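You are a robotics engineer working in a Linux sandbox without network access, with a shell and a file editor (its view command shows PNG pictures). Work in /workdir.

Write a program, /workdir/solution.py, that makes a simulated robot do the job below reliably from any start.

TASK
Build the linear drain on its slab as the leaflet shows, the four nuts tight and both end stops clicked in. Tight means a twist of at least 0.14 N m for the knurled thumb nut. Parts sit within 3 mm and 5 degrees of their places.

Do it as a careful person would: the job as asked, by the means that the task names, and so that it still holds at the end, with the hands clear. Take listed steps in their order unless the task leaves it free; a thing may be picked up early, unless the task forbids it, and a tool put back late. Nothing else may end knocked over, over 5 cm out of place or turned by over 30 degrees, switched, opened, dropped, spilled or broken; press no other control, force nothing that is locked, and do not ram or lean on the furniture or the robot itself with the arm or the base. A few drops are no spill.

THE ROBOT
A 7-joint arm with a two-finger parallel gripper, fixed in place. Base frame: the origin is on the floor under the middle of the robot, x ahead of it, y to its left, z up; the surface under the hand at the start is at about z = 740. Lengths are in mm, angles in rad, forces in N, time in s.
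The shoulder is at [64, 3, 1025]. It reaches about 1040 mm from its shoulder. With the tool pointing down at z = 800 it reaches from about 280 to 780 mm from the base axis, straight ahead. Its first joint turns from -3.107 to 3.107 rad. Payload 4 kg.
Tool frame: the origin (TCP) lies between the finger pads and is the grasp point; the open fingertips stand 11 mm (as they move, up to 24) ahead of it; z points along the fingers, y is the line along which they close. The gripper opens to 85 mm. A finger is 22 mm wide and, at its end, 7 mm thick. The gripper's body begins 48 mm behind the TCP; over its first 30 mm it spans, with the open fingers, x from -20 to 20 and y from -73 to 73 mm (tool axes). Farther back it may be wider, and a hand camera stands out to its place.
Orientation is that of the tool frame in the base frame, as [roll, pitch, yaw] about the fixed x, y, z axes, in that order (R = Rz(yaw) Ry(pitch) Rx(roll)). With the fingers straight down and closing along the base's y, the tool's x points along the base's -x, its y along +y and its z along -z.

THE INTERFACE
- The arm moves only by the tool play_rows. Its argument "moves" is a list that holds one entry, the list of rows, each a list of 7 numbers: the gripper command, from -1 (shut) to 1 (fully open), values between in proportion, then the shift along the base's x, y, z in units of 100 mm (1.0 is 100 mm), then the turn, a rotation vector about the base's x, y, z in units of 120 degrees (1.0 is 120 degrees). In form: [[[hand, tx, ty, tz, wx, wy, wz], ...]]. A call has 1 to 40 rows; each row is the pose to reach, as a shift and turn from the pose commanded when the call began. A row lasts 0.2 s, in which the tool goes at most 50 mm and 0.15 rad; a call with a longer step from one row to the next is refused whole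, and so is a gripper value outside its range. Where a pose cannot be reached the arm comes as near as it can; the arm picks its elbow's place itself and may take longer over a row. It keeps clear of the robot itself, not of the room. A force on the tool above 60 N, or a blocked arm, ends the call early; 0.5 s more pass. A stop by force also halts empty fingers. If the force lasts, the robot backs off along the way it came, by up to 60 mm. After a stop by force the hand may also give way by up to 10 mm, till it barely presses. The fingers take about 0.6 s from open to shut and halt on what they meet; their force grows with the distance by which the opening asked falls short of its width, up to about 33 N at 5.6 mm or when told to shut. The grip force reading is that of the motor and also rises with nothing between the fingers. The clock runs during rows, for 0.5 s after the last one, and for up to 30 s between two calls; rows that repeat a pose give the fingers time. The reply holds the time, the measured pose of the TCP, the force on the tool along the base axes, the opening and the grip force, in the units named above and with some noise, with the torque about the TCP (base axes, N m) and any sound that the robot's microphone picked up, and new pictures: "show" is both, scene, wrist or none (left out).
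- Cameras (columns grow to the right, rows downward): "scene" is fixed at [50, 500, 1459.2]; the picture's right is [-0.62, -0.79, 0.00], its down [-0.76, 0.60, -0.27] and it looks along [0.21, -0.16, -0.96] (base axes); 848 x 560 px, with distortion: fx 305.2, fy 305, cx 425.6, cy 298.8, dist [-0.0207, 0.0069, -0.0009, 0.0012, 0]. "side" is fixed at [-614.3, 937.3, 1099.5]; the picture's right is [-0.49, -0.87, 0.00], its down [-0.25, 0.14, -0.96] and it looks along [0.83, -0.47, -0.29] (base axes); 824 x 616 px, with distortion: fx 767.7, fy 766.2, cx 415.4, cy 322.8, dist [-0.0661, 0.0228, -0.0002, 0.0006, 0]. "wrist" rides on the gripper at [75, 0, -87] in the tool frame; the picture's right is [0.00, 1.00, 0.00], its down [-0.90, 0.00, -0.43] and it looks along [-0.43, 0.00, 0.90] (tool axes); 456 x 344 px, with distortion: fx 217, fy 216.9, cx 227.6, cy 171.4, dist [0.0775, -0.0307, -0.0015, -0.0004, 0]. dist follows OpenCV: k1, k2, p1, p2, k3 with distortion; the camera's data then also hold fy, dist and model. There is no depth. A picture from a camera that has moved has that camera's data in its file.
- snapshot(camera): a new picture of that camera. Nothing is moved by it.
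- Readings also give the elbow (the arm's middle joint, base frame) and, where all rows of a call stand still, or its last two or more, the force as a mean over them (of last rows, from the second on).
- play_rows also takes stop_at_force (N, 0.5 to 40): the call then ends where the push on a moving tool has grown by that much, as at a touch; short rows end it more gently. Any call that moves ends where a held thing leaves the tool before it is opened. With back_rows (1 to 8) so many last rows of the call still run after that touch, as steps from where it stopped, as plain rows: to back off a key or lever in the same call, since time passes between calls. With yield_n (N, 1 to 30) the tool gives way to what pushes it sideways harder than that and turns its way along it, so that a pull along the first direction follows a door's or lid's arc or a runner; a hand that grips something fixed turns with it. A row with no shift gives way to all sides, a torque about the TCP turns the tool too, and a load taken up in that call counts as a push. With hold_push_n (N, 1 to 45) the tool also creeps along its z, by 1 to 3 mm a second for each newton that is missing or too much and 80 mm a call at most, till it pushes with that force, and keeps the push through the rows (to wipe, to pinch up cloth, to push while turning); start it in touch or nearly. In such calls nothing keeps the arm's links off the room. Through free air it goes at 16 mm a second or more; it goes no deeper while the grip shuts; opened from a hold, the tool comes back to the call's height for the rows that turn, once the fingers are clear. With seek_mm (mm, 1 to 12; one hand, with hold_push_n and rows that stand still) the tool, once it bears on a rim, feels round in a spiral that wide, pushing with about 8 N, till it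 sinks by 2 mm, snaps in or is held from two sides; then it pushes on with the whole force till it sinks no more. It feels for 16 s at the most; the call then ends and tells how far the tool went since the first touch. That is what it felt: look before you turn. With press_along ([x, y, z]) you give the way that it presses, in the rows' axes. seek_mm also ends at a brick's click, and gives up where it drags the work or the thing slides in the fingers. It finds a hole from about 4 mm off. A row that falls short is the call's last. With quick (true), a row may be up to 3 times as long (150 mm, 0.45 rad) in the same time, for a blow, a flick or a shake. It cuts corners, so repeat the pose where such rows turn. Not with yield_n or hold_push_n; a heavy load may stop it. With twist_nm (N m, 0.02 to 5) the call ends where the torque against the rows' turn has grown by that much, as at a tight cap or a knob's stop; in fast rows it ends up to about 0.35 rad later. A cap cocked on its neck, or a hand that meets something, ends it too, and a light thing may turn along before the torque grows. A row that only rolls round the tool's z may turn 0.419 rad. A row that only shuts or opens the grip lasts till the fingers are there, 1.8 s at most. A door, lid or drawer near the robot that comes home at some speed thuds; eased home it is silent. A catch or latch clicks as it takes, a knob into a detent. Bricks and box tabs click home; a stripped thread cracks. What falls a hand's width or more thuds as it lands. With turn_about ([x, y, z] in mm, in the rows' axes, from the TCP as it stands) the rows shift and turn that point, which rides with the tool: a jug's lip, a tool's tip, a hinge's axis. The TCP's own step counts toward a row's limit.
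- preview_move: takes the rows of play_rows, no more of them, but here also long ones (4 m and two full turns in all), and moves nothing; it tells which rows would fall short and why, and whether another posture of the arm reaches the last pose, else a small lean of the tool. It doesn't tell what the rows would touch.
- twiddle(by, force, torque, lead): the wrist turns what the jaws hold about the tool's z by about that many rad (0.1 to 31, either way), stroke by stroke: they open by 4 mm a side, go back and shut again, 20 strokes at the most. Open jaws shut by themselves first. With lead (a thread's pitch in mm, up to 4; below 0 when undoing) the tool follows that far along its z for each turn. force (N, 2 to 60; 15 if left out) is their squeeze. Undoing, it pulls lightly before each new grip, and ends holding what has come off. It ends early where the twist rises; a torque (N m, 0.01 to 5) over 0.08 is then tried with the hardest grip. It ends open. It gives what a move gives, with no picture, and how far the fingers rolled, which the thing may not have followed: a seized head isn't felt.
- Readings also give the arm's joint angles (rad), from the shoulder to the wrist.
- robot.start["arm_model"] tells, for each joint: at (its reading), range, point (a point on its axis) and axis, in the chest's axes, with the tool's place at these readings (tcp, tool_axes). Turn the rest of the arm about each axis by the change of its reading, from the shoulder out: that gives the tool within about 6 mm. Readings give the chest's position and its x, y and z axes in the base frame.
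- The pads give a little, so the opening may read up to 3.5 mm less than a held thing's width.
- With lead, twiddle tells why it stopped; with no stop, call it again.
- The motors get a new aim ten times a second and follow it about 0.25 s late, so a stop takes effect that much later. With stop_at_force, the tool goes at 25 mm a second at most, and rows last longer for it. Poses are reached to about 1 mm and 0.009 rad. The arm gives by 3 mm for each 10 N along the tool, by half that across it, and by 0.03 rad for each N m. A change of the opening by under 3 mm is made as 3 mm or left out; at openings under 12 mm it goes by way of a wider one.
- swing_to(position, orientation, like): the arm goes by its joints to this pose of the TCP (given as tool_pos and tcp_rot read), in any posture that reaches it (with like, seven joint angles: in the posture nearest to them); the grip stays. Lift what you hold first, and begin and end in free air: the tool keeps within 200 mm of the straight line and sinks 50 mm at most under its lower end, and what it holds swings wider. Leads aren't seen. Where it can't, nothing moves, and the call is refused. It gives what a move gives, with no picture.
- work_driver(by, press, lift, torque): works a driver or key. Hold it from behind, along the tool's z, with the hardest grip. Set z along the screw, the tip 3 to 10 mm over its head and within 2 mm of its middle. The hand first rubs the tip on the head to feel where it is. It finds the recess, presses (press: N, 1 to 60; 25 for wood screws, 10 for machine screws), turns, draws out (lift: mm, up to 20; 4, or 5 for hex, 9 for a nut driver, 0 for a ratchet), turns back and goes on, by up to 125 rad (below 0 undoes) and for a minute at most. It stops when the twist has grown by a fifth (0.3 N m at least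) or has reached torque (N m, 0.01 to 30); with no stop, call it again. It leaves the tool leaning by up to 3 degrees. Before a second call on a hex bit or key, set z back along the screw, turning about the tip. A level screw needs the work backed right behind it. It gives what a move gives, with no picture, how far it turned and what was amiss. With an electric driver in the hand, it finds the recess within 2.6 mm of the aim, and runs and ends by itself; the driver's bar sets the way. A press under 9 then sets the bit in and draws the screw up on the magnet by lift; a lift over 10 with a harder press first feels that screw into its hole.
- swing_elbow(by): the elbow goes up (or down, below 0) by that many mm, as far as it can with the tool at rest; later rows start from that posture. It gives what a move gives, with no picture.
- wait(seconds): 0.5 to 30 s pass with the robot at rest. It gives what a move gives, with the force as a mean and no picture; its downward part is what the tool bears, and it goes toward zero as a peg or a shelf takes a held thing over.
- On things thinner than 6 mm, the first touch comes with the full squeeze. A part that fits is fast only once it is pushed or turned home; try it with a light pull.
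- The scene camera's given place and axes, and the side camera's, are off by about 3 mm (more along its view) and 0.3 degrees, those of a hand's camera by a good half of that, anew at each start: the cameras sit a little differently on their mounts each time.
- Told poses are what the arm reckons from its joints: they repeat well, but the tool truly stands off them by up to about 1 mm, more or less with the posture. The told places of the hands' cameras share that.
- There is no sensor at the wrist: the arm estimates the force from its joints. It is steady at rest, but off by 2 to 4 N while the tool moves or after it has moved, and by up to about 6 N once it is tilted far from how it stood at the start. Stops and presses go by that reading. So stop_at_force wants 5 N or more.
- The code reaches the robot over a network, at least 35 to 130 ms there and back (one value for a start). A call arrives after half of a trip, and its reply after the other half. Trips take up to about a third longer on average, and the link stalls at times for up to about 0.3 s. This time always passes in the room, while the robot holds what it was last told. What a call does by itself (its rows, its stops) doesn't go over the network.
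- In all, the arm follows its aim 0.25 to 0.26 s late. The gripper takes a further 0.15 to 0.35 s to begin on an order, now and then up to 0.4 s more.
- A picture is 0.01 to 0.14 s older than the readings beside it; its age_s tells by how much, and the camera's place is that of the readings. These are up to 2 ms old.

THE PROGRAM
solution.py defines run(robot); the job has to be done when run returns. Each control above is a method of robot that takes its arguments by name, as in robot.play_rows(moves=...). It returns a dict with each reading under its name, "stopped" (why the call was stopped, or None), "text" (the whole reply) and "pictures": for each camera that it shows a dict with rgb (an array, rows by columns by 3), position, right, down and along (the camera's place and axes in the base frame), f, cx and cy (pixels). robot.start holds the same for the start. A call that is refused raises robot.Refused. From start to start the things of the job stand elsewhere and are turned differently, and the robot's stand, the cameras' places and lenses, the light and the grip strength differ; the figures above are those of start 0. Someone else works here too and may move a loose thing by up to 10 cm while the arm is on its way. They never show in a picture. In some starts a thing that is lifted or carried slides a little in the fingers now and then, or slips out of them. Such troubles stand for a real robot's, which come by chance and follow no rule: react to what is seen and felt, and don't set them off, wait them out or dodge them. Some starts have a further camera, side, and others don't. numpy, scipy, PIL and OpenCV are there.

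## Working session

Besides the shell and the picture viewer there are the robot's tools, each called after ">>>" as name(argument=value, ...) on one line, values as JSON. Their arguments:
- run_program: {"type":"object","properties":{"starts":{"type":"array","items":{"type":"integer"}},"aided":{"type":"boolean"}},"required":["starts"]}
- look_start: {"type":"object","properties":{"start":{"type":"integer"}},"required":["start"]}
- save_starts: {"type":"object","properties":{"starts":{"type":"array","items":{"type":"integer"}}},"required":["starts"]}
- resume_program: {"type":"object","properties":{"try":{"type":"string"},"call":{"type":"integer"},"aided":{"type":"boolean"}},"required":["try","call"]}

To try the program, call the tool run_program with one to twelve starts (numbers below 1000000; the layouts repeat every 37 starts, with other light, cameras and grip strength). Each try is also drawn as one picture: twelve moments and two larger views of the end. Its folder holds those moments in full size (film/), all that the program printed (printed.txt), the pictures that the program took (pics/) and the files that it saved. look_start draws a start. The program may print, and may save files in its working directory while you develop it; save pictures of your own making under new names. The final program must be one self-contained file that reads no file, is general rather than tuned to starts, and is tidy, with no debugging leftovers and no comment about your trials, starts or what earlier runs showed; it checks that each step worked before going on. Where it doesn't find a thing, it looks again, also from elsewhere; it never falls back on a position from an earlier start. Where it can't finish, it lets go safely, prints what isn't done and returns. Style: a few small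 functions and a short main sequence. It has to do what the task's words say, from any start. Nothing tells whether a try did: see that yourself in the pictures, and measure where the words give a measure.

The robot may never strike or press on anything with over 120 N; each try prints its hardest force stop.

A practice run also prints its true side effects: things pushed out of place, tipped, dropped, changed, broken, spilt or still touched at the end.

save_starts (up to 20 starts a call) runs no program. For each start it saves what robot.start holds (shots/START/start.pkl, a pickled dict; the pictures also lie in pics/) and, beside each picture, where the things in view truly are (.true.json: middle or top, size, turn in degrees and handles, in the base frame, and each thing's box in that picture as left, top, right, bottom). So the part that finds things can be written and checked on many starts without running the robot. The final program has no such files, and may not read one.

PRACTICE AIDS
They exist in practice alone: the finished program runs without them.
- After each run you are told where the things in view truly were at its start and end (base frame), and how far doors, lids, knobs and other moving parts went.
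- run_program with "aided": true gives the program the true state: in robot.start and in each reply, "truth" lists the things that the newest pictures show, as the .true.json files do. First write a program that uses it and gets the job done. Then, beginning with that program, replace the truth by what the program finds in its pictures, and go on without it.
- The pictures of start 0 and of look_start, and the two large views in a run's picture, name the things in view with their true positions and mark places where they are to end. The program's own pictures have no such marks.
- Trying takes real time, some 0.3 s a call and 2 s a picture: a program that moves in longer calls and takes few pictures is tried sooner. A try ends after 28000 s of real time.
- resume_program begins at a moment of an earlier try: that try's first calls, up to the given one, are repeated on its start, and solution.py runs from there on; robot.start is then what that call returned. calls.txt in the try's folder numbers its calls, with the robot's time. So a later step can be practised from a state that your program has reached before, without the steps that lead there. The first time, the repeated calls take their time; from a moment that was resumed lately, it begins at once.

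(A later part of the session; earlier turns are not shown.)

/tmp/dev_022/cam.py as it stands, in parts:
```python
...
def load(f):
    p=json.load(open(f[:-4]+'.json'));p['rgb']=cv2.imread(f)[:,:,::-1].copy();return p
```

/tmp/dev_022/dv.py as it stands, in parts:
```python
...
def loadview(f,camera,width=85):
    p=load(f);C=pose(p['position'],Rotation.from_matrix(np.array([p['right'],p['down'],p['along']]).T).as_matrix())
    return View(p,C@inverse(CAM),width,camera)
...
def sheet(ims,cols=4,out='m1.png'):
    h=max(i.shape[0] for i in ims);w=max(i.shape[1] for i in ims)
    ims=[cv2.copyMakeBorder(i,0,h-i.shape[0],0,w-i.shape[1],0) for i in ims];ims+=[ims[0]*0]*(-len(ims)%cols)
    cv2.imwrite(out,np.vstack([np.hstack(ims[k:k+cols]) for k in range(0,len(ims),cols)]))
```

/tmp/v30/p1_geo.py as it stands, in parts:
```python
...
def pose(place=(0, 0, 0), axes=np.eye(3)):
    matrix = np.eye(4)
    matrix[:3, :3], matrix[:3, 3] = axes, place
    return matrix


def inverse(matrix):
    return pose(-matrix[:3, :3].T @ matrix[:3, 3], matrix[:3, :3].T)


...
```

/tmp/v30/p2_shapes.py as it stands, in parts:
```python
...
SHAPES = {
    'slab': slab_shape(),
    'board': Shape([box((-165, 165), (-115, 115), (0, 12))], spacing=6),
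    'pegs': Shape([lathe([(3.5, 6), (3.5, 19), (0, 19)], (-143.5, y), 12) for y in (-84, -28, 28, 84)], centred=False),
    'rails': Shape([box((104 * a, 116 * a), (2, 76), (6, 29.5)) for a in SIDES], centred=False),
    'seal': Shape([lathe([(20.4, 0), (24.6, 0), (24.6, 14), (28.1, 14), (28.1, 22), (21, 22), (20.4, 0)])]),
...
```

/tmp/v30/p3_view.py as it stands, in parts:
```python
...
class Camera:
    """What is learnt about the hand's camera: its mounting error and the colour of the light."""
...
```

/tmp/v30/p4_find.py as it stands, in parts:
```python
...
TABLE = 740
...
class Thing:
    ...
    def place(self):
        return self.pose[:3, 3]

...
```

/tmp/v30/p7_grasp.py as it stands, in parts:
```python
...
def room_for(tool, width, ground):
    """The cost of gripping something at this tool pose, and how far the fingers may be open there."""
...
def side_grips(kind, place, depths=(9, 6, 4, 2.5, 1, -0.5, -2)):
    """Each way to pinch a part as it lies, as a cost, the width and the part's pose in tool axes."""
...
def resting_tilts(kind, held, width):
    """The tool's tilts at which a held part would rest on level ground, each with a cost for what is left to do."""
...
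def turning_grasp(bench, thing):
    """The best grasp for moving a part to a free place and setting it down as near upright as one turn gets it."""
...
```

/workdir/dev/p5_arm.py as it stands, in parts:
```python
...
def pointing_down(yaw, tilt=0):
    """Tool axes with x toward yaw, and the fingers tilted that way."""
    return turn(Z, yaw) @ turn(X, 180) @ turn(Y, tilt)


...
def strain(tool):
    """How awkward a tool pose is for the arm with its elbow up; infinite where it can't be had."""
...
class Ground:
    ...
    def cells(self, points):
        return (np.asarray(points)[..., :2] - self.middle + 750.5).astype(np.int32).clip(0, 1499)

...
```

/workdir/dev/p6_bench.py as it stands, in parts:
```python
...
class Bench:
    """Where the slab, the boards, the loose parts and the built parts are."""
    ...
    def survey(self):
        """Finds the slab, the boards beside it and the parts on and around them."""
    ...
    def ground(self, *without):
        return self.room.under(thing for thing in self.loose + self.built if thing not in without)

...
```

View /workdir/dev/m1.png

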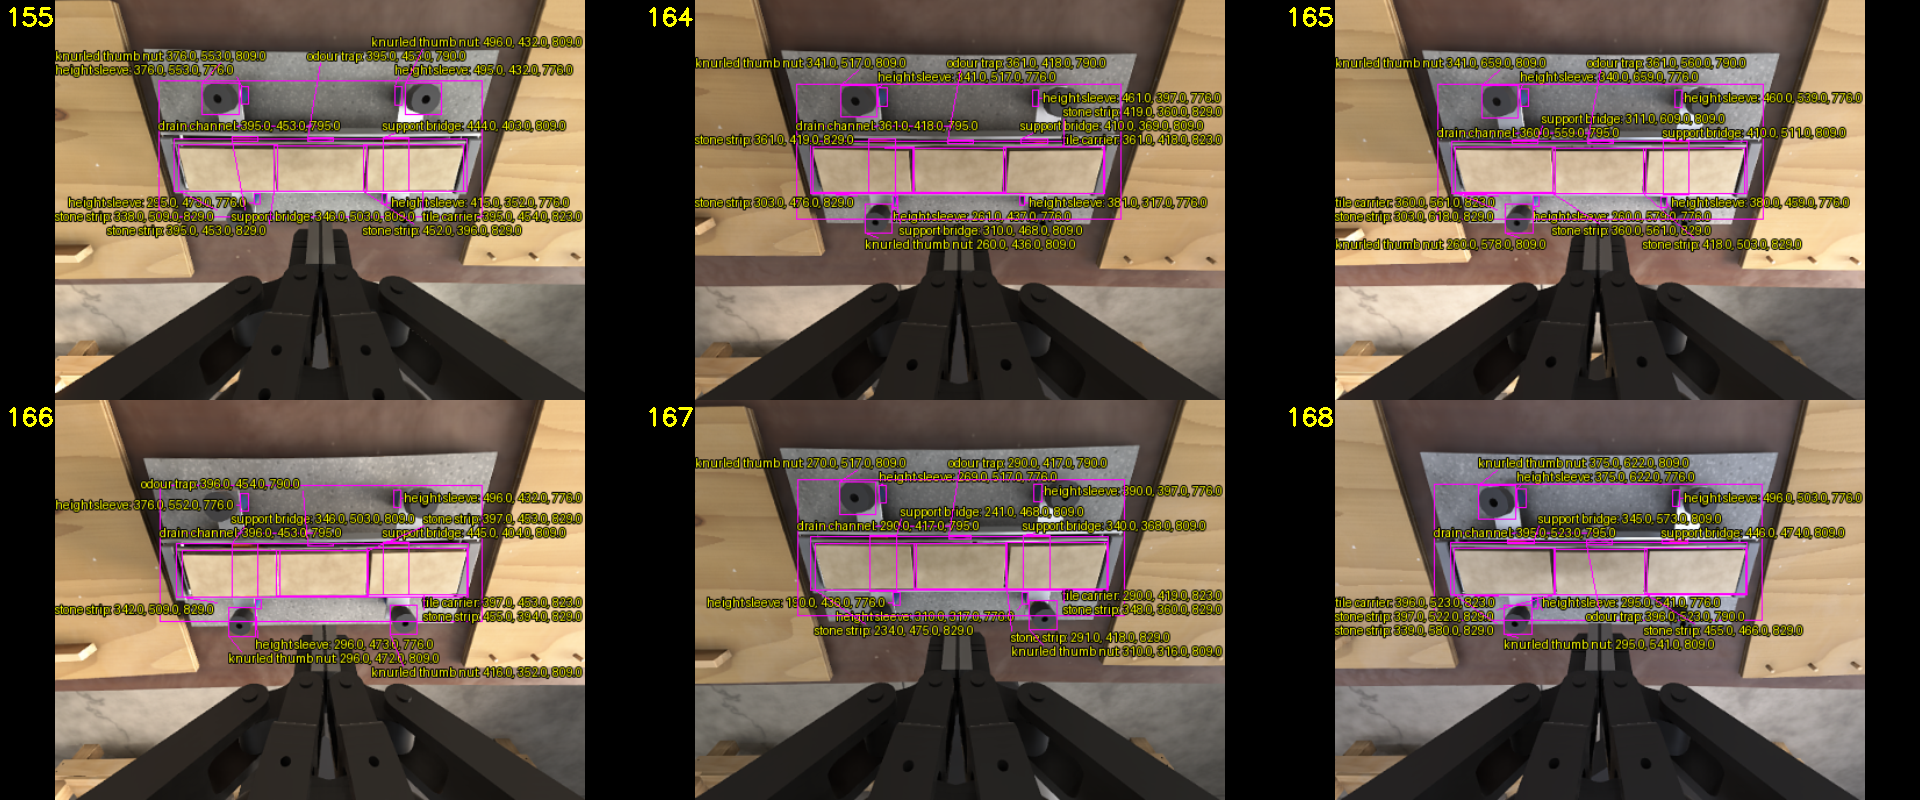

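```bash
cd /workdir/dev; sed -n 200,260p p9_job.py; python3 - <<'E'
import cv2,numpy as np,glob
ims=[]
for s in (155,164,165,166,167,168,169,170,171,173,174):
    F=sorted(glob.glob(f'/workdir/runs/035_start{s}/pics/*_wrist.png'))
    im=cv2.imread(F[-1])[20:250,40:420]
    im=cv2.resize(im,None,fx=1.3,fy=1.3,interpolation=cv2.INTER_CUBIC)
    cv2.putText(im,str(s),(5,25),0,.8,(0,255,255),2)
    ims.append(im)
from dv import sheet
sheet(ims,3,'m1.png')
E
head -c 2500 /workdir/runs/035_start172/calls.txt; echo; tail -60 /workdir/runs/035_start172/calls.txt | cut -c1-200
```

```text
    bench.arm.heard = ''
    for bench.mishaps in range(TRIES):
        try:
            return attempt(bench, kind, spot)
        except Mishap as mishap:
            note('MISHAP', mishap)  # DEV
            if bench.mishaps == TRIES - 1:
                raise
            print(f'Trying again, as {mishap}.')


def run(robot):
    bench = Bench(Arm(robot))
    work = [(kind, spot) for kind, step in STEPS.items() for spot in step.spots]
    try:
        bench = dev_bench(globals(), bench.arm, work) or bench  # DEV
        if not hasattr(bench, 'slab'):  # DEV
          bench.survey()  # DEVDEDENT
        while work:
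            save_state(bench)  # DEV
            build(bench, *work[0])
            work.pop(0)
        save_state(bench)  # DEV
        print('The drain is built.')
    except Mishap as mishap:
        print(f'Stopped, as {mishap}. Not done: {", ".join(kind for kind, _ in work)}.')
        if bench.load:
            bench.load.put_aside()
    bench.arm.move(shifted(bench.arm.aim, Z * 80))
1 8.3 s swing_to
2 9.2 s play_rows
3 11.9 s play_rows
4 12.7 s play_rows
5 16.3 s play_rows
6 17.1 s play_rows
7 20.4 s play_rows
8 21.2 s play_rows
9 25.8 s play_rows
10 26.6 s play_rows
11 29.8 s play_rows
12 30.6 s play_rows
13 33.9 s play_rows
14 34.7 s play_rows
15 43.7 s play_rows
16 45.5 s play_rows
17 46.3 s play_rows
18 51.2 s play_rows
19 52.0 s play_rows
20 62.6 s play_rows
21 63.4 s play_rows
22 65.7 s play_rows
23 66.5 s play_rows
24 69.0 s play_rows
25 69.8 s play_rows
26 72.5 s play_rows
27 73.3 s play_rows
28 75.8 s play_rows
29 76.6 s play_rows
30 78.9 s play_rows
31 79.7 s play_rows
32 112.5 s play_rows
33 113.3 s play_rows
34 117.7 s play_rows
35 118.5 s play_rows
36 120.6 s play_rows
37 122.2 s play_rows
38 123.9 s play_rows
39 125.1 s play_rows
40 128.3 s play_rows
41 129.2 s play_rows
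42 130.3 s play_rows
43 132.4 s play_rows
44 135.0 s play_rows
45 137.2 s play_rows
46 139.3 s play_rows
47 140.9 s play_rows
48 143.9 s play_rows
49 144.8 s play_rows
50 148.1 s play_rows
51 148.9 s play_rows
52 153.2 s play_rows
53 154.0 s play_rows
54 156.0 s play_rows
55 157.8 s play_rows
56 159.4 s play_rows
57 160.8 s play_rows
58 164.1 s play_rows
59 164.9 s play_rows
60 166.0 s play_rows
61 172.2 s play_rows
62 173.8 s play_rows
63 175.4 s play_rows
64 178.3 s play_rows
65 179.1 s play_rows
66 184.2 s play_rows
67 185.1 s play_rows
68 189.9 s play_rows
69 190.7 s play_rows
70 192.7 s play_rows
71 194.5 s play_rows
72 196.1 s play_rows
73 197.5 s play_rows
74 201.0 s play_rows
75 201.8 s play_rows
76 202.9 s play_rows
77 209.1 s play_rows
78 211.2 s play_rows
79 212.8 s play_rows
80 216.0 s play_rows
81 216.8 s play_rows
82 220.4 s play_rows
83 221.2 s play_rows
84 224.3 s play_rows
85 225.1 s play_rows
86 227.1 s play_rows
87 228.9 s play_rows
88 230.6 s play_rows
89 232.0 s play_rows
90 236.6 s play_rows
91 237.4 s play_rows
92 238.5 s play_rows
93 244.7 s play_rows
94 246.3 s play_rows
95 248.0 s play_rows
96 250.8 s play_rows
97 251.7 s play_rows
98 256.4 s play_rows
99 257.2 s play_rows
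100 259.7 s play_rows
101 260.5 s play_rows
102 263.3 s play_rows
103 264.1 s play_rows
104 268.0 s play_rows
105 268.8 s play_rows
106 271.1 s play_rows
107 273.5 s play_rows
108 275.3 s play_rows
109 276.9 s play_rows
110 278.8 s play_rows
111 279.6 s play_rows
112 281.5 s play_rows
113 282.9 s play_rows
114 284.5 s play_rows
115 287.2 s play_rows
116 288.0 s play_rows
117 291.1 s play_rows
118 291.9 s play_rows
119 296.7 s play_rows
120 297.5 s play_rows
12
334 706.4 s play_rows
335 709.0 s play_rows
336 709.8 s play_rows
337 712.4 s play_rows
338 713.2 s play_rows
339 718.2 s play_rows
340 719.0 s play_rows
341 723.3 s play_rows
342 724.1 s play_rows
343 726.6 s play_rows
344 727.4 s play_rows
345 730.0 s play_rows
346 730.8 s play_rows
347 733.4 s play_rows
348 734.2 s play_rows
349 736.7 s play_rows
350 737.5 s play_rows
351 740.0 s play_rows
352 740.8 s play_rows
353 743.3 s play_rows
354 744.1 s play_rows
355 746.7 s play_rows
356 747.5 s play_rows
357 752.8 s play_rows
358 753.6 s play_rows
359 757.9 s play_rows
360 758.7 s play_rows
361 761.1 s play_rows
362 761.9 s play_rows
363 764.3 s play_rows
364 765.1 s play_rows
365 767.5 s play_rows
366 768.3 s play_rows
367 770.7 s play_rows
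368 771.5 s play_rows
369 773.9 s play_rows
370 774.7 s play_rows
371 777.0 s play_rows
372 777.8 s play_rows
373 780.2 s play_rows
374 781.0 s play_rows
375 785.8 s play_rows
376 786.6 s play_rows
377 790.9 s play_rows
378 791.7 s play_rows
379 794.1 s play_rows
380 794.9 s play_rows
381 797.3 s play_rows
382 798.1 s play_rows
383 800.5 s play_rows
384 801.2 s play_rows
385 803.6 s play_rows
386 804.4 s play_rows
387 806.8 s play_rows
388 807.6 s play_rows
389 810.0 s play_rows
390 810.8 s play_rows
391 813.2 s play_rows
392 814.0 s play_rows
393 815.9 s play_rows
```

View /workdir/dev/m1.png

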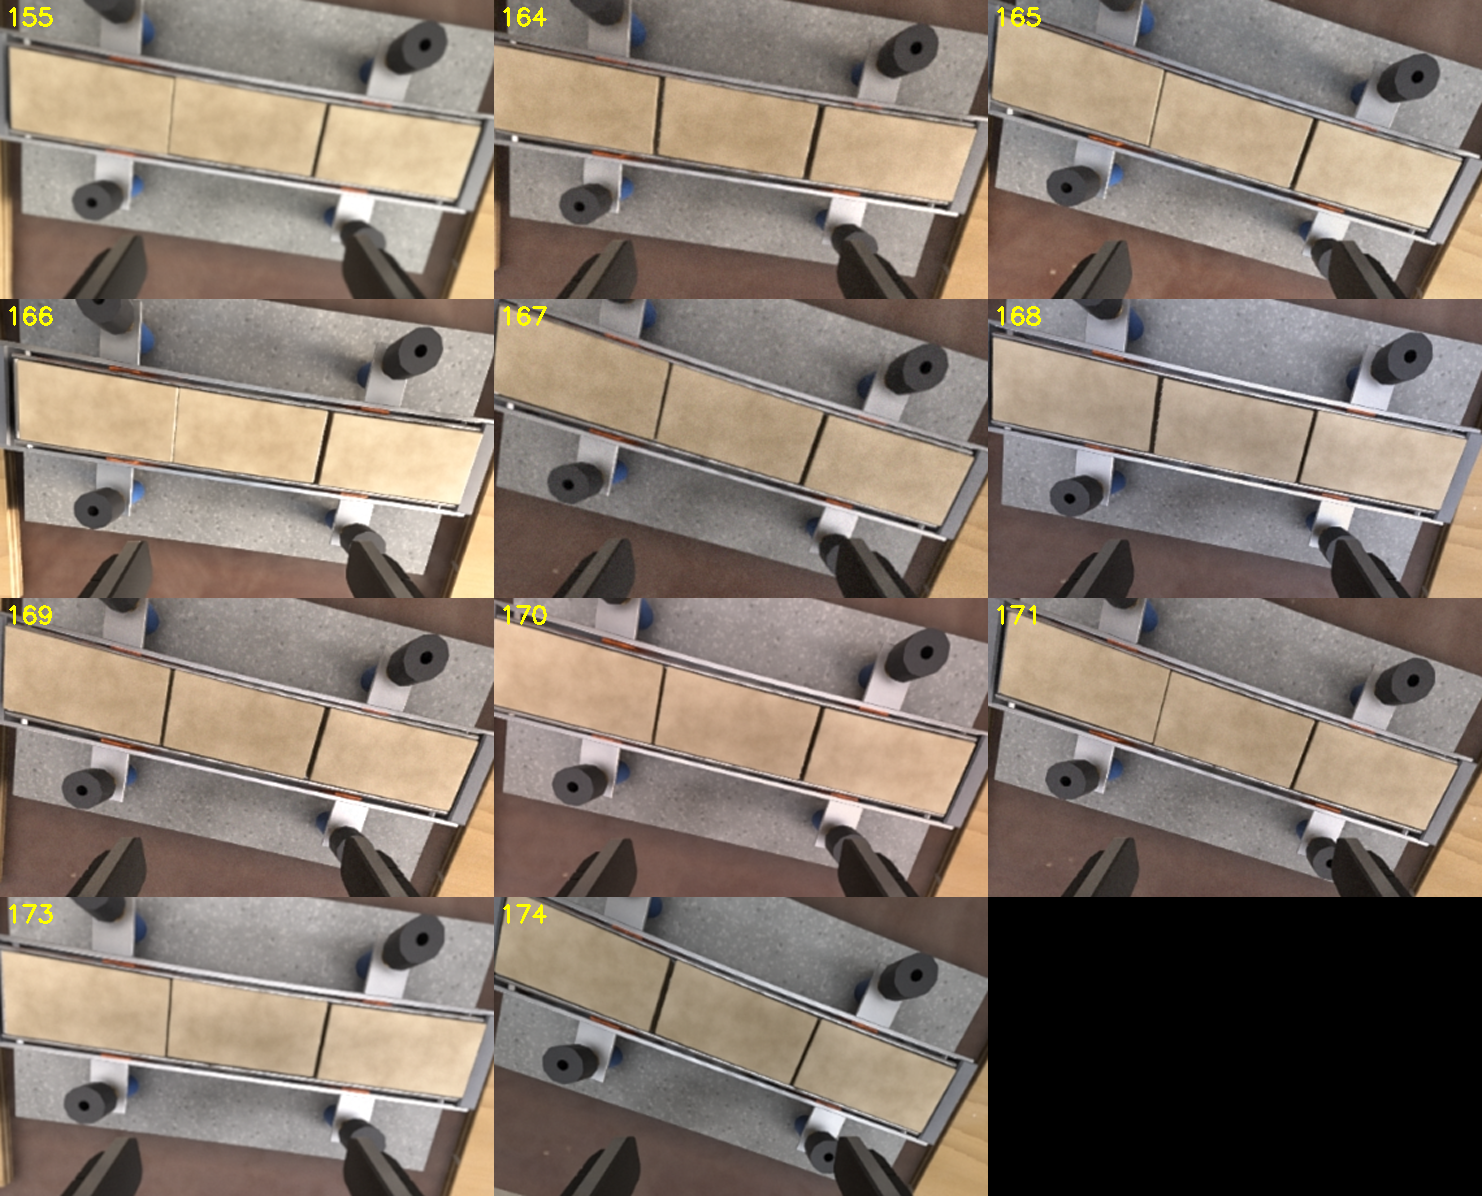

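```bash
cd /workdir/dev; cat p5_arm.py; grep -n "class Ground" -A70 p*.py | cut -d- -f3- | head -110; ls ../runs/035_start172/pics/*_wrist.png | xargs -n1 basename | tr '\n' ' '
```

```text
from p4_find import *


# ---------------------------------------------------------------- the arm and the room around it

SHOULDER = np.array([60, 0, 1025.0])
UPPER_ARM, FOREARM, WRIST, STRETCHED = 421, 314, 309.5, 733
LENS, SIGHT = np.array([75, 0, -87.0]), unit(np.array([-0.22, 0, 0.97]))
OPEN, ROW_UNITS = 85, np.repeat([100, np.radians(120)], 3)


class Mishap(Exception):
    """A step went wrong, and may be tried again after a new look."""


def pointing_down(yaw, tilt=0):
    """Tool axes with x toward yaw, and the fingers tilted that way."""
    return turn(Z, yaw) @ turn(X, 180) @ turn(Y, tilt)


def lean_and_spin(tool):
    """How the tool leans from pointing down, and how it is spun from facing away from the robot."""
    lean = swing(-Z, tool[:3, 2])
    return lean, wrapped(heading(Rotation.from_rotvec(-lean).apply(tool[:3, 0])) - heading(tool[:3, 3] - SHOULDER))


def strain(tool):
    """How awkward a tool pose is for the arm with its elbow up; infinite where it can't be had."""
    reach = tool[:3, 3] - WRIST * tool[:3, 2] - SHOULDER
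    stretch, way, left = np.linalg.norm(reach), unit(reach), unit(np.cross(Z, reach))
    if not 255 < stretch < STRETCHED:
        return np.inf
    along = (stretch ** 2 + UPPER_ARM ** 2 - FOREARM ** 2) / (2 * stretch)
    forearm = unit(reach - along * way - np.sqrt(UPPER_ARM ** 2 - along ** 2) * np.cross(way, left))
    hinge, bend = unit(np.cross(forearm, tool[:3, 2])), angle(forearm, tool[:3, 2])
    twist = abs(signed_angle(left, hinge, forearm))
    roll = max(abs(signed_angle(-hinge, tool[:3, 1], tool[:3, 2])), abs(lean_and_spin(tool)[1]))
    if bend > 110 or twist > 115 or roll > 152:
        return np.inf
    excess = np.array([300 - stretch, stretch - 685, 22 - bend, bend - 95, twist - 70, roll - 105])
    return excess.clip(0) @ (1 / 45, 1 / 30, 1 / 15, 1 / 15, 1 / 40, 1 / 40) + roll / 600


def within_reach(tool):
    """The tool pose, drawn in toward the robot if the arm is too short for it."""
    reach = tool[:3, 3] - WRIST * tool[:3, 2] - SHOULDER
    excess = np.linalg.norm(reach[:2]) - np.sqrt(max(STRETCHED ** 2 - reach[2] ** 2, 0))
    return shifted(tool, -unit(reach * (1, 1, 0)) * max(excess, 0))


def way_between(start, goal):
    """Poses from start to goal that never spin the tool through the stop of the wrist."""
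    (lean, spin), (last_lean, last_spin) = lean_and_spin(start), lean_and_spin(goal)
    shift = goal[:3, 3] - start[:3, 3]
    degrees = np.degrees(np.linalg.norm(last_lean - lean)) + abs(last_spin - spin)
    count = 1 + int(max(np.linalg.norm(shift) / 35, degrees / 7))
    poses = []
    for share in np.linspace(0, 1, count + 1):
        place = start[:3, 3] + share * shift
        upright = pointing_down(heading(place - SHOULDER) + spin + share * (last_spin - spin))
        poses.append(pose(place, Rotation.from_rotvec(lean + share * (last_lean - lean)).as_matrix() @ upright))
    return poses


def skin(blocks, spacing):
    """Points all over the surface of some blocks."""
    points = []
    for block in blocks:
        lines = [np.linspace(a, b, 2 + int(abs(b - a) / spacing)) for a, b in block]
        mesh = np.stack(np.meshgrid(*lines, indexing='ij'), -1)
        shell = np.ones(mesh.shape[:3], bool)
        shell[1:-1, 1:-1, 1:-1] = False
        points.append(mesh[shell])
    return np.concatenate(points)


@lru_cache(None)
def hand_points(width, opening, margin):
    """Points on the fingers as they close from opening to width, with a margin around them, and on the rest."""
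    tip, outer = fingertip(width), opening / 2 + margin
    fingers = [((-x, x), (a * width / 2, a * (outer + thick)), (tip - back, tip - front)) for a in SIDES
               for x, thick, back, front in ((8, 7, 2, 0), (11 + margin, 7, 5, 2), (11 + margin, 10, 9, 5),
                                             (11 + margin, 13.5, 40, 9))]
    return skin(fingers, 2.5), skin(finger_blocks(opening)[6:] + BODY_BLOCKS, 11)


class Ground:
    """For each millimetre of the bench, the height of what stands there and how far inside the clear top it is."""

    def __init__(self, middle, heights=None, inset=np.zeros((1500, 1500), np.float32)):
        self.middle, self.inset = middle[:2].round(), inset
        self.heights = np.full(inset.shape, middle[2], np.float32) if heights is None else heights

    def cells(self, points):
        return (np.asarray(points)[..., :2] - self.middle + 750.5).astype(np.int32).clip(0, 1499)

    def __call__(self, points, heights=None):
        cells = self.cells(points)
        return (self.heights if heights is None else heights)[cells[..., 1], cells[..., 0]]

    def under(self, things):
        """This ground with some things on it."""
        quads = [quad for thing in things for quad in apply(thing.pose, thing.shape.quads)]
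        heights = np.zeros_like(self.heights)
        for quad in sorted(quads, key=lambda corners: corners[:, 2].max()):
            cv2.fillConvexPoly(heights, self.cells(quad), float(quad[:, 2].max()))
        return Ground(self.middle, np.maximum(heights, self.heights), self.inset)

    @cached_property
    def widened(self):
        return cv2.dilate(self.heights, cv2.getStructuringElement(cv2.MORPH_ELLIPSE, (15, 15)))

    def clearance(self, tool, fine, coarse):
        """The least height over the ground of points on the tool, the coarse ones with a margin."""
        fine, coarse = apply(tool, fine), apply(tool, coarse)
        return min((fine[:, 2] - self(fine)).min(), (coarse[:, 2] - self(coarse, self.widened)).min() - 4)


class Arm:
    """Moves the tool. aim follows the commanded pose, about which the readings scatter."""

    def __init__(self, robot):
        self.robot, self.camera, self.opening, self.heard = robot, Camera(), OPEN, ''
        self.read(robot.start)

    def read(self, reply, aim=None):
        self.reply, self.width = reply, reply['width']
        self.heard += str(reply.get('heard', ''))
        self.pose = pose(reply['tool_pos'], Rotation.from_euler('xyz', reply['tcp_rot']).as_matrix())
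        self.arrived = aim is not None and not reply['stopped'] and np.all(
            np.abs(difference(aim, self.pose)) < (3, 3, 3, 0.03, 0.03, 0.03))
        self.readings = min(self.readings + 1, 5) if self.arrived else 1
        self.aim = nudged(aim, difference(self.pose, aim) / self.readings) if self.arrived else self.pose
        return self.arrived

    def call(self, name, aim=None, **options):
        try:
            reply = getattr(self.robot, name)(**options)
        except self.robot.Refused as refusal:
            raise Mishap(f'the robot refused a move ({refusal})')
        note_reply(name, reply, options)  # DEV
        if aim is not None and not reply['stopped'] and 'hold_push_n' not in options and np.abs(aim[:3, 3] - reply['tool_pos']).max() > 3: note('short', aim[:3, 3] - reply['tool_pos'])  # DEV
        return self.read(reply, aim)

    def follow(self, poses, **options):
        """Plays one row for each pose, and tells whether the tool got to the last."""
        for first in range(0, len(poses), 40):
            rows = [np.r_[2 * self.opening / OPEN - 1, difference(goal, self.aim) / ROW_UNITS]
                    for goal in poses[first:first + 40]]
            if not self.call('play_rows', poses[first + len(rows) - 1], moves=[np.array(rows).tolist()], **options):
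                return False
        return True

    def line(self, start, goal, step=35):
        change = difference(goal, start)
        count = 1 + int(max(np.linalg.norm(change[:3]) / step, np.linalg.norm(change[3:]) / 0.13))
        return [nudged(start, change * k / count) for k in range(1, count + 1)]

    def move(self, goal, step=35, **options):
        return self.follow(self.line(self.aim, goal, step) + [goal], **options)

    def stay(self, rows, **options):
        return self.follow([self.aim] * rows, **options)

    def grip(self, opening):
        self.opening = float(np.clip(opening, 0, OPEN))
        self.stay(3)

    def swing_to(self, goal):
        """Goes by the joints, into the posture with the elbow up."""
        like = [np.radians(heading(goal[:3, 3] - SHOULDER)), 0.5, 0, 1.5, 0, 1.1, np.radians(lean_and_spin(goal)[1])]
        turns = Rotation.from_matrix(goal[:3, :3]).as_euler('xyz')
        with suppress(Mishap):
            return self.call('swing_to', goal, position=goal[:3, 3].tolist(), orientation=turns.tolist(), like=like)
        return False

    def travel(self, goal, ground, load=np.zeros((0, 3))):
        """Goes up, across and down to the goal, so that the hand and its load stay over everything."""
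        fine, coarse = hand_points(round(self.width), round(max(self.width, self.opening)), 0)
        goal = within_reach(goal)
        points, way = np.r_[fine[::7], coarse, load], way_between(self.aim, goal)
        level = max(step[2, 3] + 6 - ground.clearance(step, points[:1], points) for step in way)
        way = way_between(*(shifted(end, Z * max(0, level - end[2, 3])) for end in (self.aim, goal)))
        corners = [self.aim, *map(within_reach, [way[0], *way, way[-1]]), goal, goal]
        if self.follow([step for a, b in zip(corners, corners[1:]) for step in self.line(a, b, 45)]):
            return True
        return not self.reply['stopped'] and np.linalg.norm(difference(goal, self.pose)) < 25 and self.move(goal, 8)

    def unflip(self, high, ground):
        """Brings back a wrist that has flipped over and can't roll freely, by a swing high above the bench."""
        self.travel(nudged(self.aim, np.r_[100 * Z, -0.2 * self.reply['joint angles'][6] * Z]), ground)
        self.travel(high, ground)
        if self.pose[2, 3] > TABLE + 250:
            self.swing_to(high)

    def look(self):
        self.stay(1, show='wrist')
        return View(self.reply['pictures']['wrist'], self.pose, self.width, self.camera)


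def vantage(target, distance, yaw, tilt):
    """The tool pose whose camera has the target well in sight at a distance."""
    axes = pointing_down(yaw, tilt)
    return pose(target - axes @ (LENS + distance * SIGHT), axes)
p5_arm.py:87:class Ground:
    """For each millimetre of the bench, the height of what stands there and how far inside the clear top it is."""

    def __init__(self, middle, heights=None, inset=np.zeros((1500, 1500), np.float32)):
        self.middle, self.inset = middle[:2].round(), inset
        self.heights = np.full(inset.shape, middle[2], np.float32) if heights is None else heights

    def cells(self, points):
        return (np.asarray(points)[..., :2] - self.middle + 750.5).astype(np.int32).clip(0, 1499)

    def __call__(self, points, heights=None):
        cells = self.cells(points)
        return (self.heights if heights is None else heights)[cells[..., 1], cells[..., 0]]

    def under(self, things):
        """This ground with some things on it."""
        quads = [quad for thing in things for quad in apply(thing.pose, thing.shape.quads)]
        heights = np.zeros_like(self.heights)
        for quad in sorted(quads, key=lambda corners: corners[:, 2].max()):
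            cv2.fillConvexPoly(heights, self.cells(quad), float(quad[:, 2].max()))
        return Ground(self.middle, np.maximum(heights, self.heights), self.inset)

    @cached_property
    def widened(self):
        return cv2.dilate(self.heights, cv2.getStructuringElement(cv2.MORPH_ELLIPSE, (15, 15)))

    def clearance(self, tool, fine, coarse):
        """The least height over the ground of points on the tool, the coarse ones with a margin."""
        fine, coarse = apply(tool, fine), apply(tool, coarse)
        return min((fine[:, 2] - self(fine)).min(), (coarse[:, 2] - self(coarse, self.widened)).min() - 4)


class Arm:
    """Moves the tool. aim follows the commanded pose, about which the readings scatter."""

    def __init__(self, robot):
        self.robot, self.camera, self.opening, self.heard = robot, Camera(), OPEN, ''
        self.read(robot.start)

    def read(self, reply, aim=None):
        self.reply, self.width = reply, reply['width']
        self.heard += str(reply.get('heard', ''))
        self.pose = pose(reply['tool_pos'], Rotation.from_euler('xyz', reply['tcp_rot']).as_matrix())
        self.arrived = aim is not None and not reply['stopped'] and np.all(
            np.abs(difference(aim, self.pose)) < (3, 3, 3, 0.03, 0.03, 0.03))
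        self.readings = min(self.readings + 1, 5) if self.arrived else 1
        self.aim = nudged(aim, difference(self.pose, aim) / self.readings) if self.arrived else self.pose
        return self.arrived

    def call(self, name, aim=None, **options):
        try:
            reply = getattr(self.robot, name)(**options)
        except self.robot.Refused as refusal:
            raise Mishap(f'the robot refused a move ({refusal})')
        note_reply(name, reply, options)  # DEV
        if aim is not None and not reply['stopped'] and 'hold_push_n' not in options and np.abs(aim[:3, 3] - reply['tool_pos']).max() > 3: note('short', aim[:3, 3] - reply['tool_pos'])  # DEV
        return self.read(reply, aim)

    def follow(self, poses, **options):
        """Plays one row for each pose, and tells whether the tool got to the last."""
        for first in range(0, len(poses), 40):
            rows = [np.r_[2 * self.opening / OPEN - 1, difference(goal, self.aim) / ROW_UNITS]
                    for goal in poses[first:first + 40]]
            if not self.call('play_rows', poses[first + len(rows) - 1], moves=[np.array(rows).tolist()], **options):
                return False
        return True

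    def line(self, start, goal, step=35):
        change = difference(goal, start)
        count = 1 + int(max(np.linalg.norm(change[:3]) / step, np.linalg.norm(change[3:]) / 0.13))
        return [nudged(start, change * k / count) for k in range(1, count + 1)]
000_wrist.png 003_wrist.png 005_wrist.png 008_wrist.png 010_wrist.png 013_wrist.png 015_wrist.png 018_wrist.png 022_wrist.png 025_wrist.png 028_wrist.png 030_wrist.png 033_wrist.png 035_wrist.png 038_wrist.png 040_wrist.png 043_wrist.png 045_wrist.png 053_wrist.png 063_wrist.png 065_wrist.png 068_wrist.png 075_wrist.png 082_wrist.png 085_wrist.png 087_wrist.png 094_wrist.png 101_wrist.png 104_wrist.png 106_wrist.png 113_wrist.png 120_wrist.png 122_wrist.png 124_wrist.png 126_wrist.png 129_wrist.png 136_wrist.png 141_wrist.png 143_wrist.png 146_wrist.png 152_wrist.png 158_wrist.png 160_wrist.png 162_wrist.png 169_wrist.png 174_wrist.png 176_wrist.png 179_wrist.png 185_wrist.png 191_wrist.png 193_wrist.png 195_wrist.png 202_wrist.png 207_wrist.png 209_wrist.png 212_wrist.png 218_wrist.png 223_wrist.png 226_wrist.png 228_wrist.png 234_wrist.png 240_wrist.png 242_wrist.png 244_wrist.png 246_wrist.png 253_wrist.png 258_wrist.png 260_wrist.png 262_wrist.png 269_wrist.png 274_wrist.png 276_wrist.png 278_wrist.png 280_wrist.png 282_wrist.png 285_wrist.png 287_wrist.png 289_wrist.png 291_wrist.png 293_wrist.png 295_wrist.png 297_wrist.png 299_wrist.png 302_wrist.png 304_wrist.png 306_wrist.png 308_wrist.png 310_wrist.png 312_wrist.png 314_wrist.png 317_wrist.png 319_wrist.png 321_wrist.png 323_wrist.png 325_wrist.png 327_wrist.png 329_wrist.png 331_wrist.png 333_wrist.png 336_wrist.png 338_wrist.png 340_wrist.png 342_wrist.png 344_wrist.png 346_wrist.png 348_wrist.png 350_wrist.png 353_wrist.png 355_wrist.png 357_wrist.png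 359_wrist.png 361_wrist.png 363_wrist.png 365_wrist.png 367_wrist.png 369_wrist.png 372_wrist.png 374_wrist.png 376_wrist.png 378_wrist.png 380_wrist.png 382_wrist.png 384_wrist.png 386_wrist.png 388_wrist.png 390_wrist.png 393_wrist.png 395_wrist.png 397_wrist.png 399_wrist.png 401_wrist.png 403_wrist.png 405_wrist.png 407_wrist.png 409_wrist.png 411_wrist.png 413_wrist.png 416_wrist.png 418_wrist.png 420_wrist.png 422_wrist.png 424_wrist.png 426_wrist.png 428_wrist.png 430_wrist.png 432_wrist.png 434_wrist.png 436_wrist.png 
```

```bash
cd /workdir/dev; cat > t70.py <<'E'
# offline: replay the survey of a final run from its pictures
from dv import *
from p9_job import *
import p6_bench,p4_find,p7_grasp,p8_hand
class Replay:
    def __init__(s,run):
        s.F=sorted(glob.glob(f'/workdir/runs/{run}/pics/*_wrist.png'))[1:];s.k=0;s.camera=Camera();s.aim=pose((450,20,1050),pointing_down(0));s.reply={'joint angles':[0,0,0,0,0,1,0]};s.width=85
    def swing_to(s,g): s.aim=g;return True
    def follow(s,p,**k): s.aim=p[-1];return True
    def travel(s,g,*a): s.aim=g;return True
    def look(s):
        v=loadview(s.F[s.k],s.camera);s.k+=1
        if np.linalg.norm(v.tool[:3,3]-s.aim[:3,3])>15: print('differs',s.F[s.k-1],v.tool[:3,3],s.aim[:3,3])
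        return v
def surveyed(run):
    b=Bench(Replay(run));b.survey();return b
if __name__=='__main__':
    b=surveyed('035_start172')
    for t in b.loose+b.boards+[b.slab]: print(t)
    pickle.dump(b,open('b172.pkl','wb'))
    h=b.room.heights;im=((h-735)*4).clip(0,255).astype(np.uint8);im=cv2.applyColorMap(im,cv2.COLORMAP_JET)
    for t in b.loose: cv2.circle(im,tuple(map(int,b.room.cells(t.place))),8,(255,255,255),1)
    cv2.circle(im,tuple(map(int,b.room.cells(np.array([665,153.])))),9,(255,0,255),2)
    cv2.imwrite('m1.png',im[::-1][300:1350,300:1350])
E
time python3 t70.py
```

```text
<channel [ 97.7 734.6 776.6] z[ 0. -0.  1.] x45.1 s1.09>
<carrier [151.3 606.  755.3] z[0. 0. 1.] x50.5 s1.06>
<sleeve [664.1 152.5 748.3] z[ 0.95 -0.32 -0.  ] x71.4 s0.94>
<sleeve [382.4 220.8 768.5] z[-0. -0.  1.] x29.8 s0.98>
<sleeve [560.2 126.1 768.4] z[ 0. -0.  1.] x-70.5 s1.04>
<sleeve [485.  107.4 768.4] z[-0. -0.  1.] x65.2 s1.00>
<sieve [600.7 187.5 767.4] z[-0.  0.  1.] x32.0 s0.92>
<bridge [533.9 247.7 766. ] z[ 0. -0.  1.] x130.4 s0.94>
<bridge [619.8 257.2 766.2] z[-0. -0.  1.] x134.1 s0.90>
<strip [605.5 386.3 758.2] z[ 0. -0.  1.] x44.0 s0.96>
<strip [657.6 332.7 758.2] z[-0. -0.  1.] x44.0 s1.03>
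<strip [709.7 278.8 758.3] z[ 0. -0.  1.] x44.1 s1.05>
<trap [442.  149.1 765.9] z[-0.  0.  1.] x3.3 s1.01>
<seal [497.7 282.5 763.1] z[-0.  0.  1.] x2.3 s0.98>
<end stop [580.7 297.2 768.6] z[ 0. -0.  1.] x134.0 s0.88>
<end stop [541.7 337.5 768.7] z[ 0. -0.  1.] x134.0 s0.95>
<nut [504.3 200.2 763.8] z[ 0.09 -1.    0.  ] x-85.1 s0.85>
<nut [522.6 163.4 766.4] z[ 0. -0.  1.] x100.9 s1.02>
<nut [444.8 243.8 766.3] z[0. 0. 1.] x67.5 s0.99>
<nut [563.8  67.3 755.2] z[ 0.95 -0.02 -0.3 ] x173.9 s0.78>
<board [571.9 248.8 746.1] z[-0.  0.  1.] x44.1 s1.00>
<board [126.1 706.4 744.7] z[-0.  0.  1.] x45.0 s1.00>
<slab [359.3 487.2 759.3] z[-0.  0.  1.] x-44.9 s1.10>
real	0m54.683s
user	0m55.450s
sys	0m0.271s
```

View /workdir/dev/m1.png

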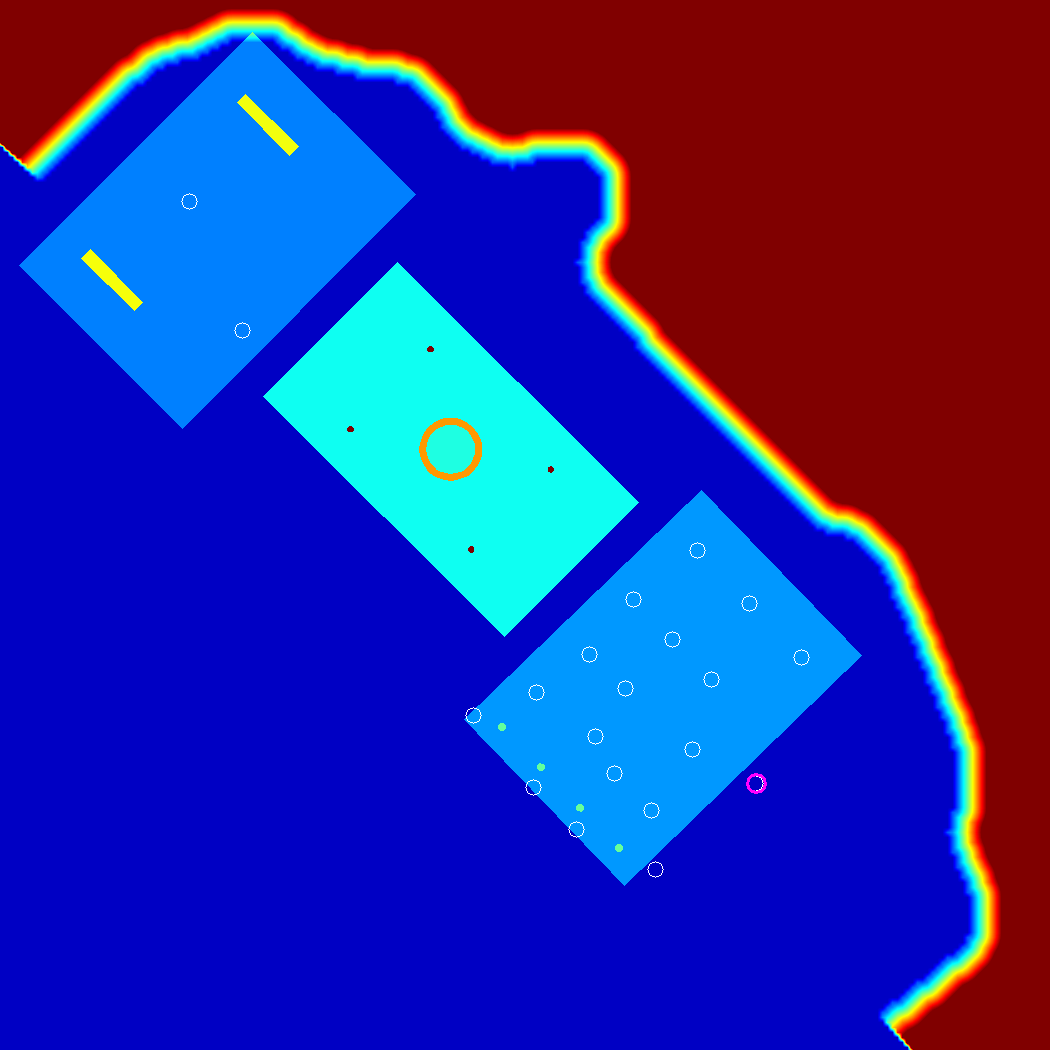

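```bash
cd /workdir/dev; cat > t71.py <<'E'
from t70 import *
import __main__;__main__.Replay=Replay
b=pickle.load(open('b172.pkl','rb'))
t=[t for t in b.loose if t.kind=='sleeve' and t.place[2]<755][0]
b.loose=[o for o in b.loose if o is t or o.kind not in('sleeve','seal')]
print(t, SHAPES['sleeve'].half, TABLE)
g=b.ground(t)
n=0
for cost,width,held in side_grips('sleeve',t.pose):
    tool=t.pose@inverse(held);st=strain(tool);e,o=room_for(tool,width,g)
    if e<np.inf:
        n+=1;print(f'{cost:.1f}',width,f'{e:.1f}',o,tool[:3,1],tool[:3,2],tool[:3,3],resting_tilts('sleeve',held,width))
print(n,turning_grasp(b,t))
E
python3 t71.py | tail -70
```

```text
<sleeve [664.1 152.5 748.3] z[ 0.95 -0.32 -0.  ] x71.4 s0.94> [ 8.9  8.9 16. ] 740
0 None
```

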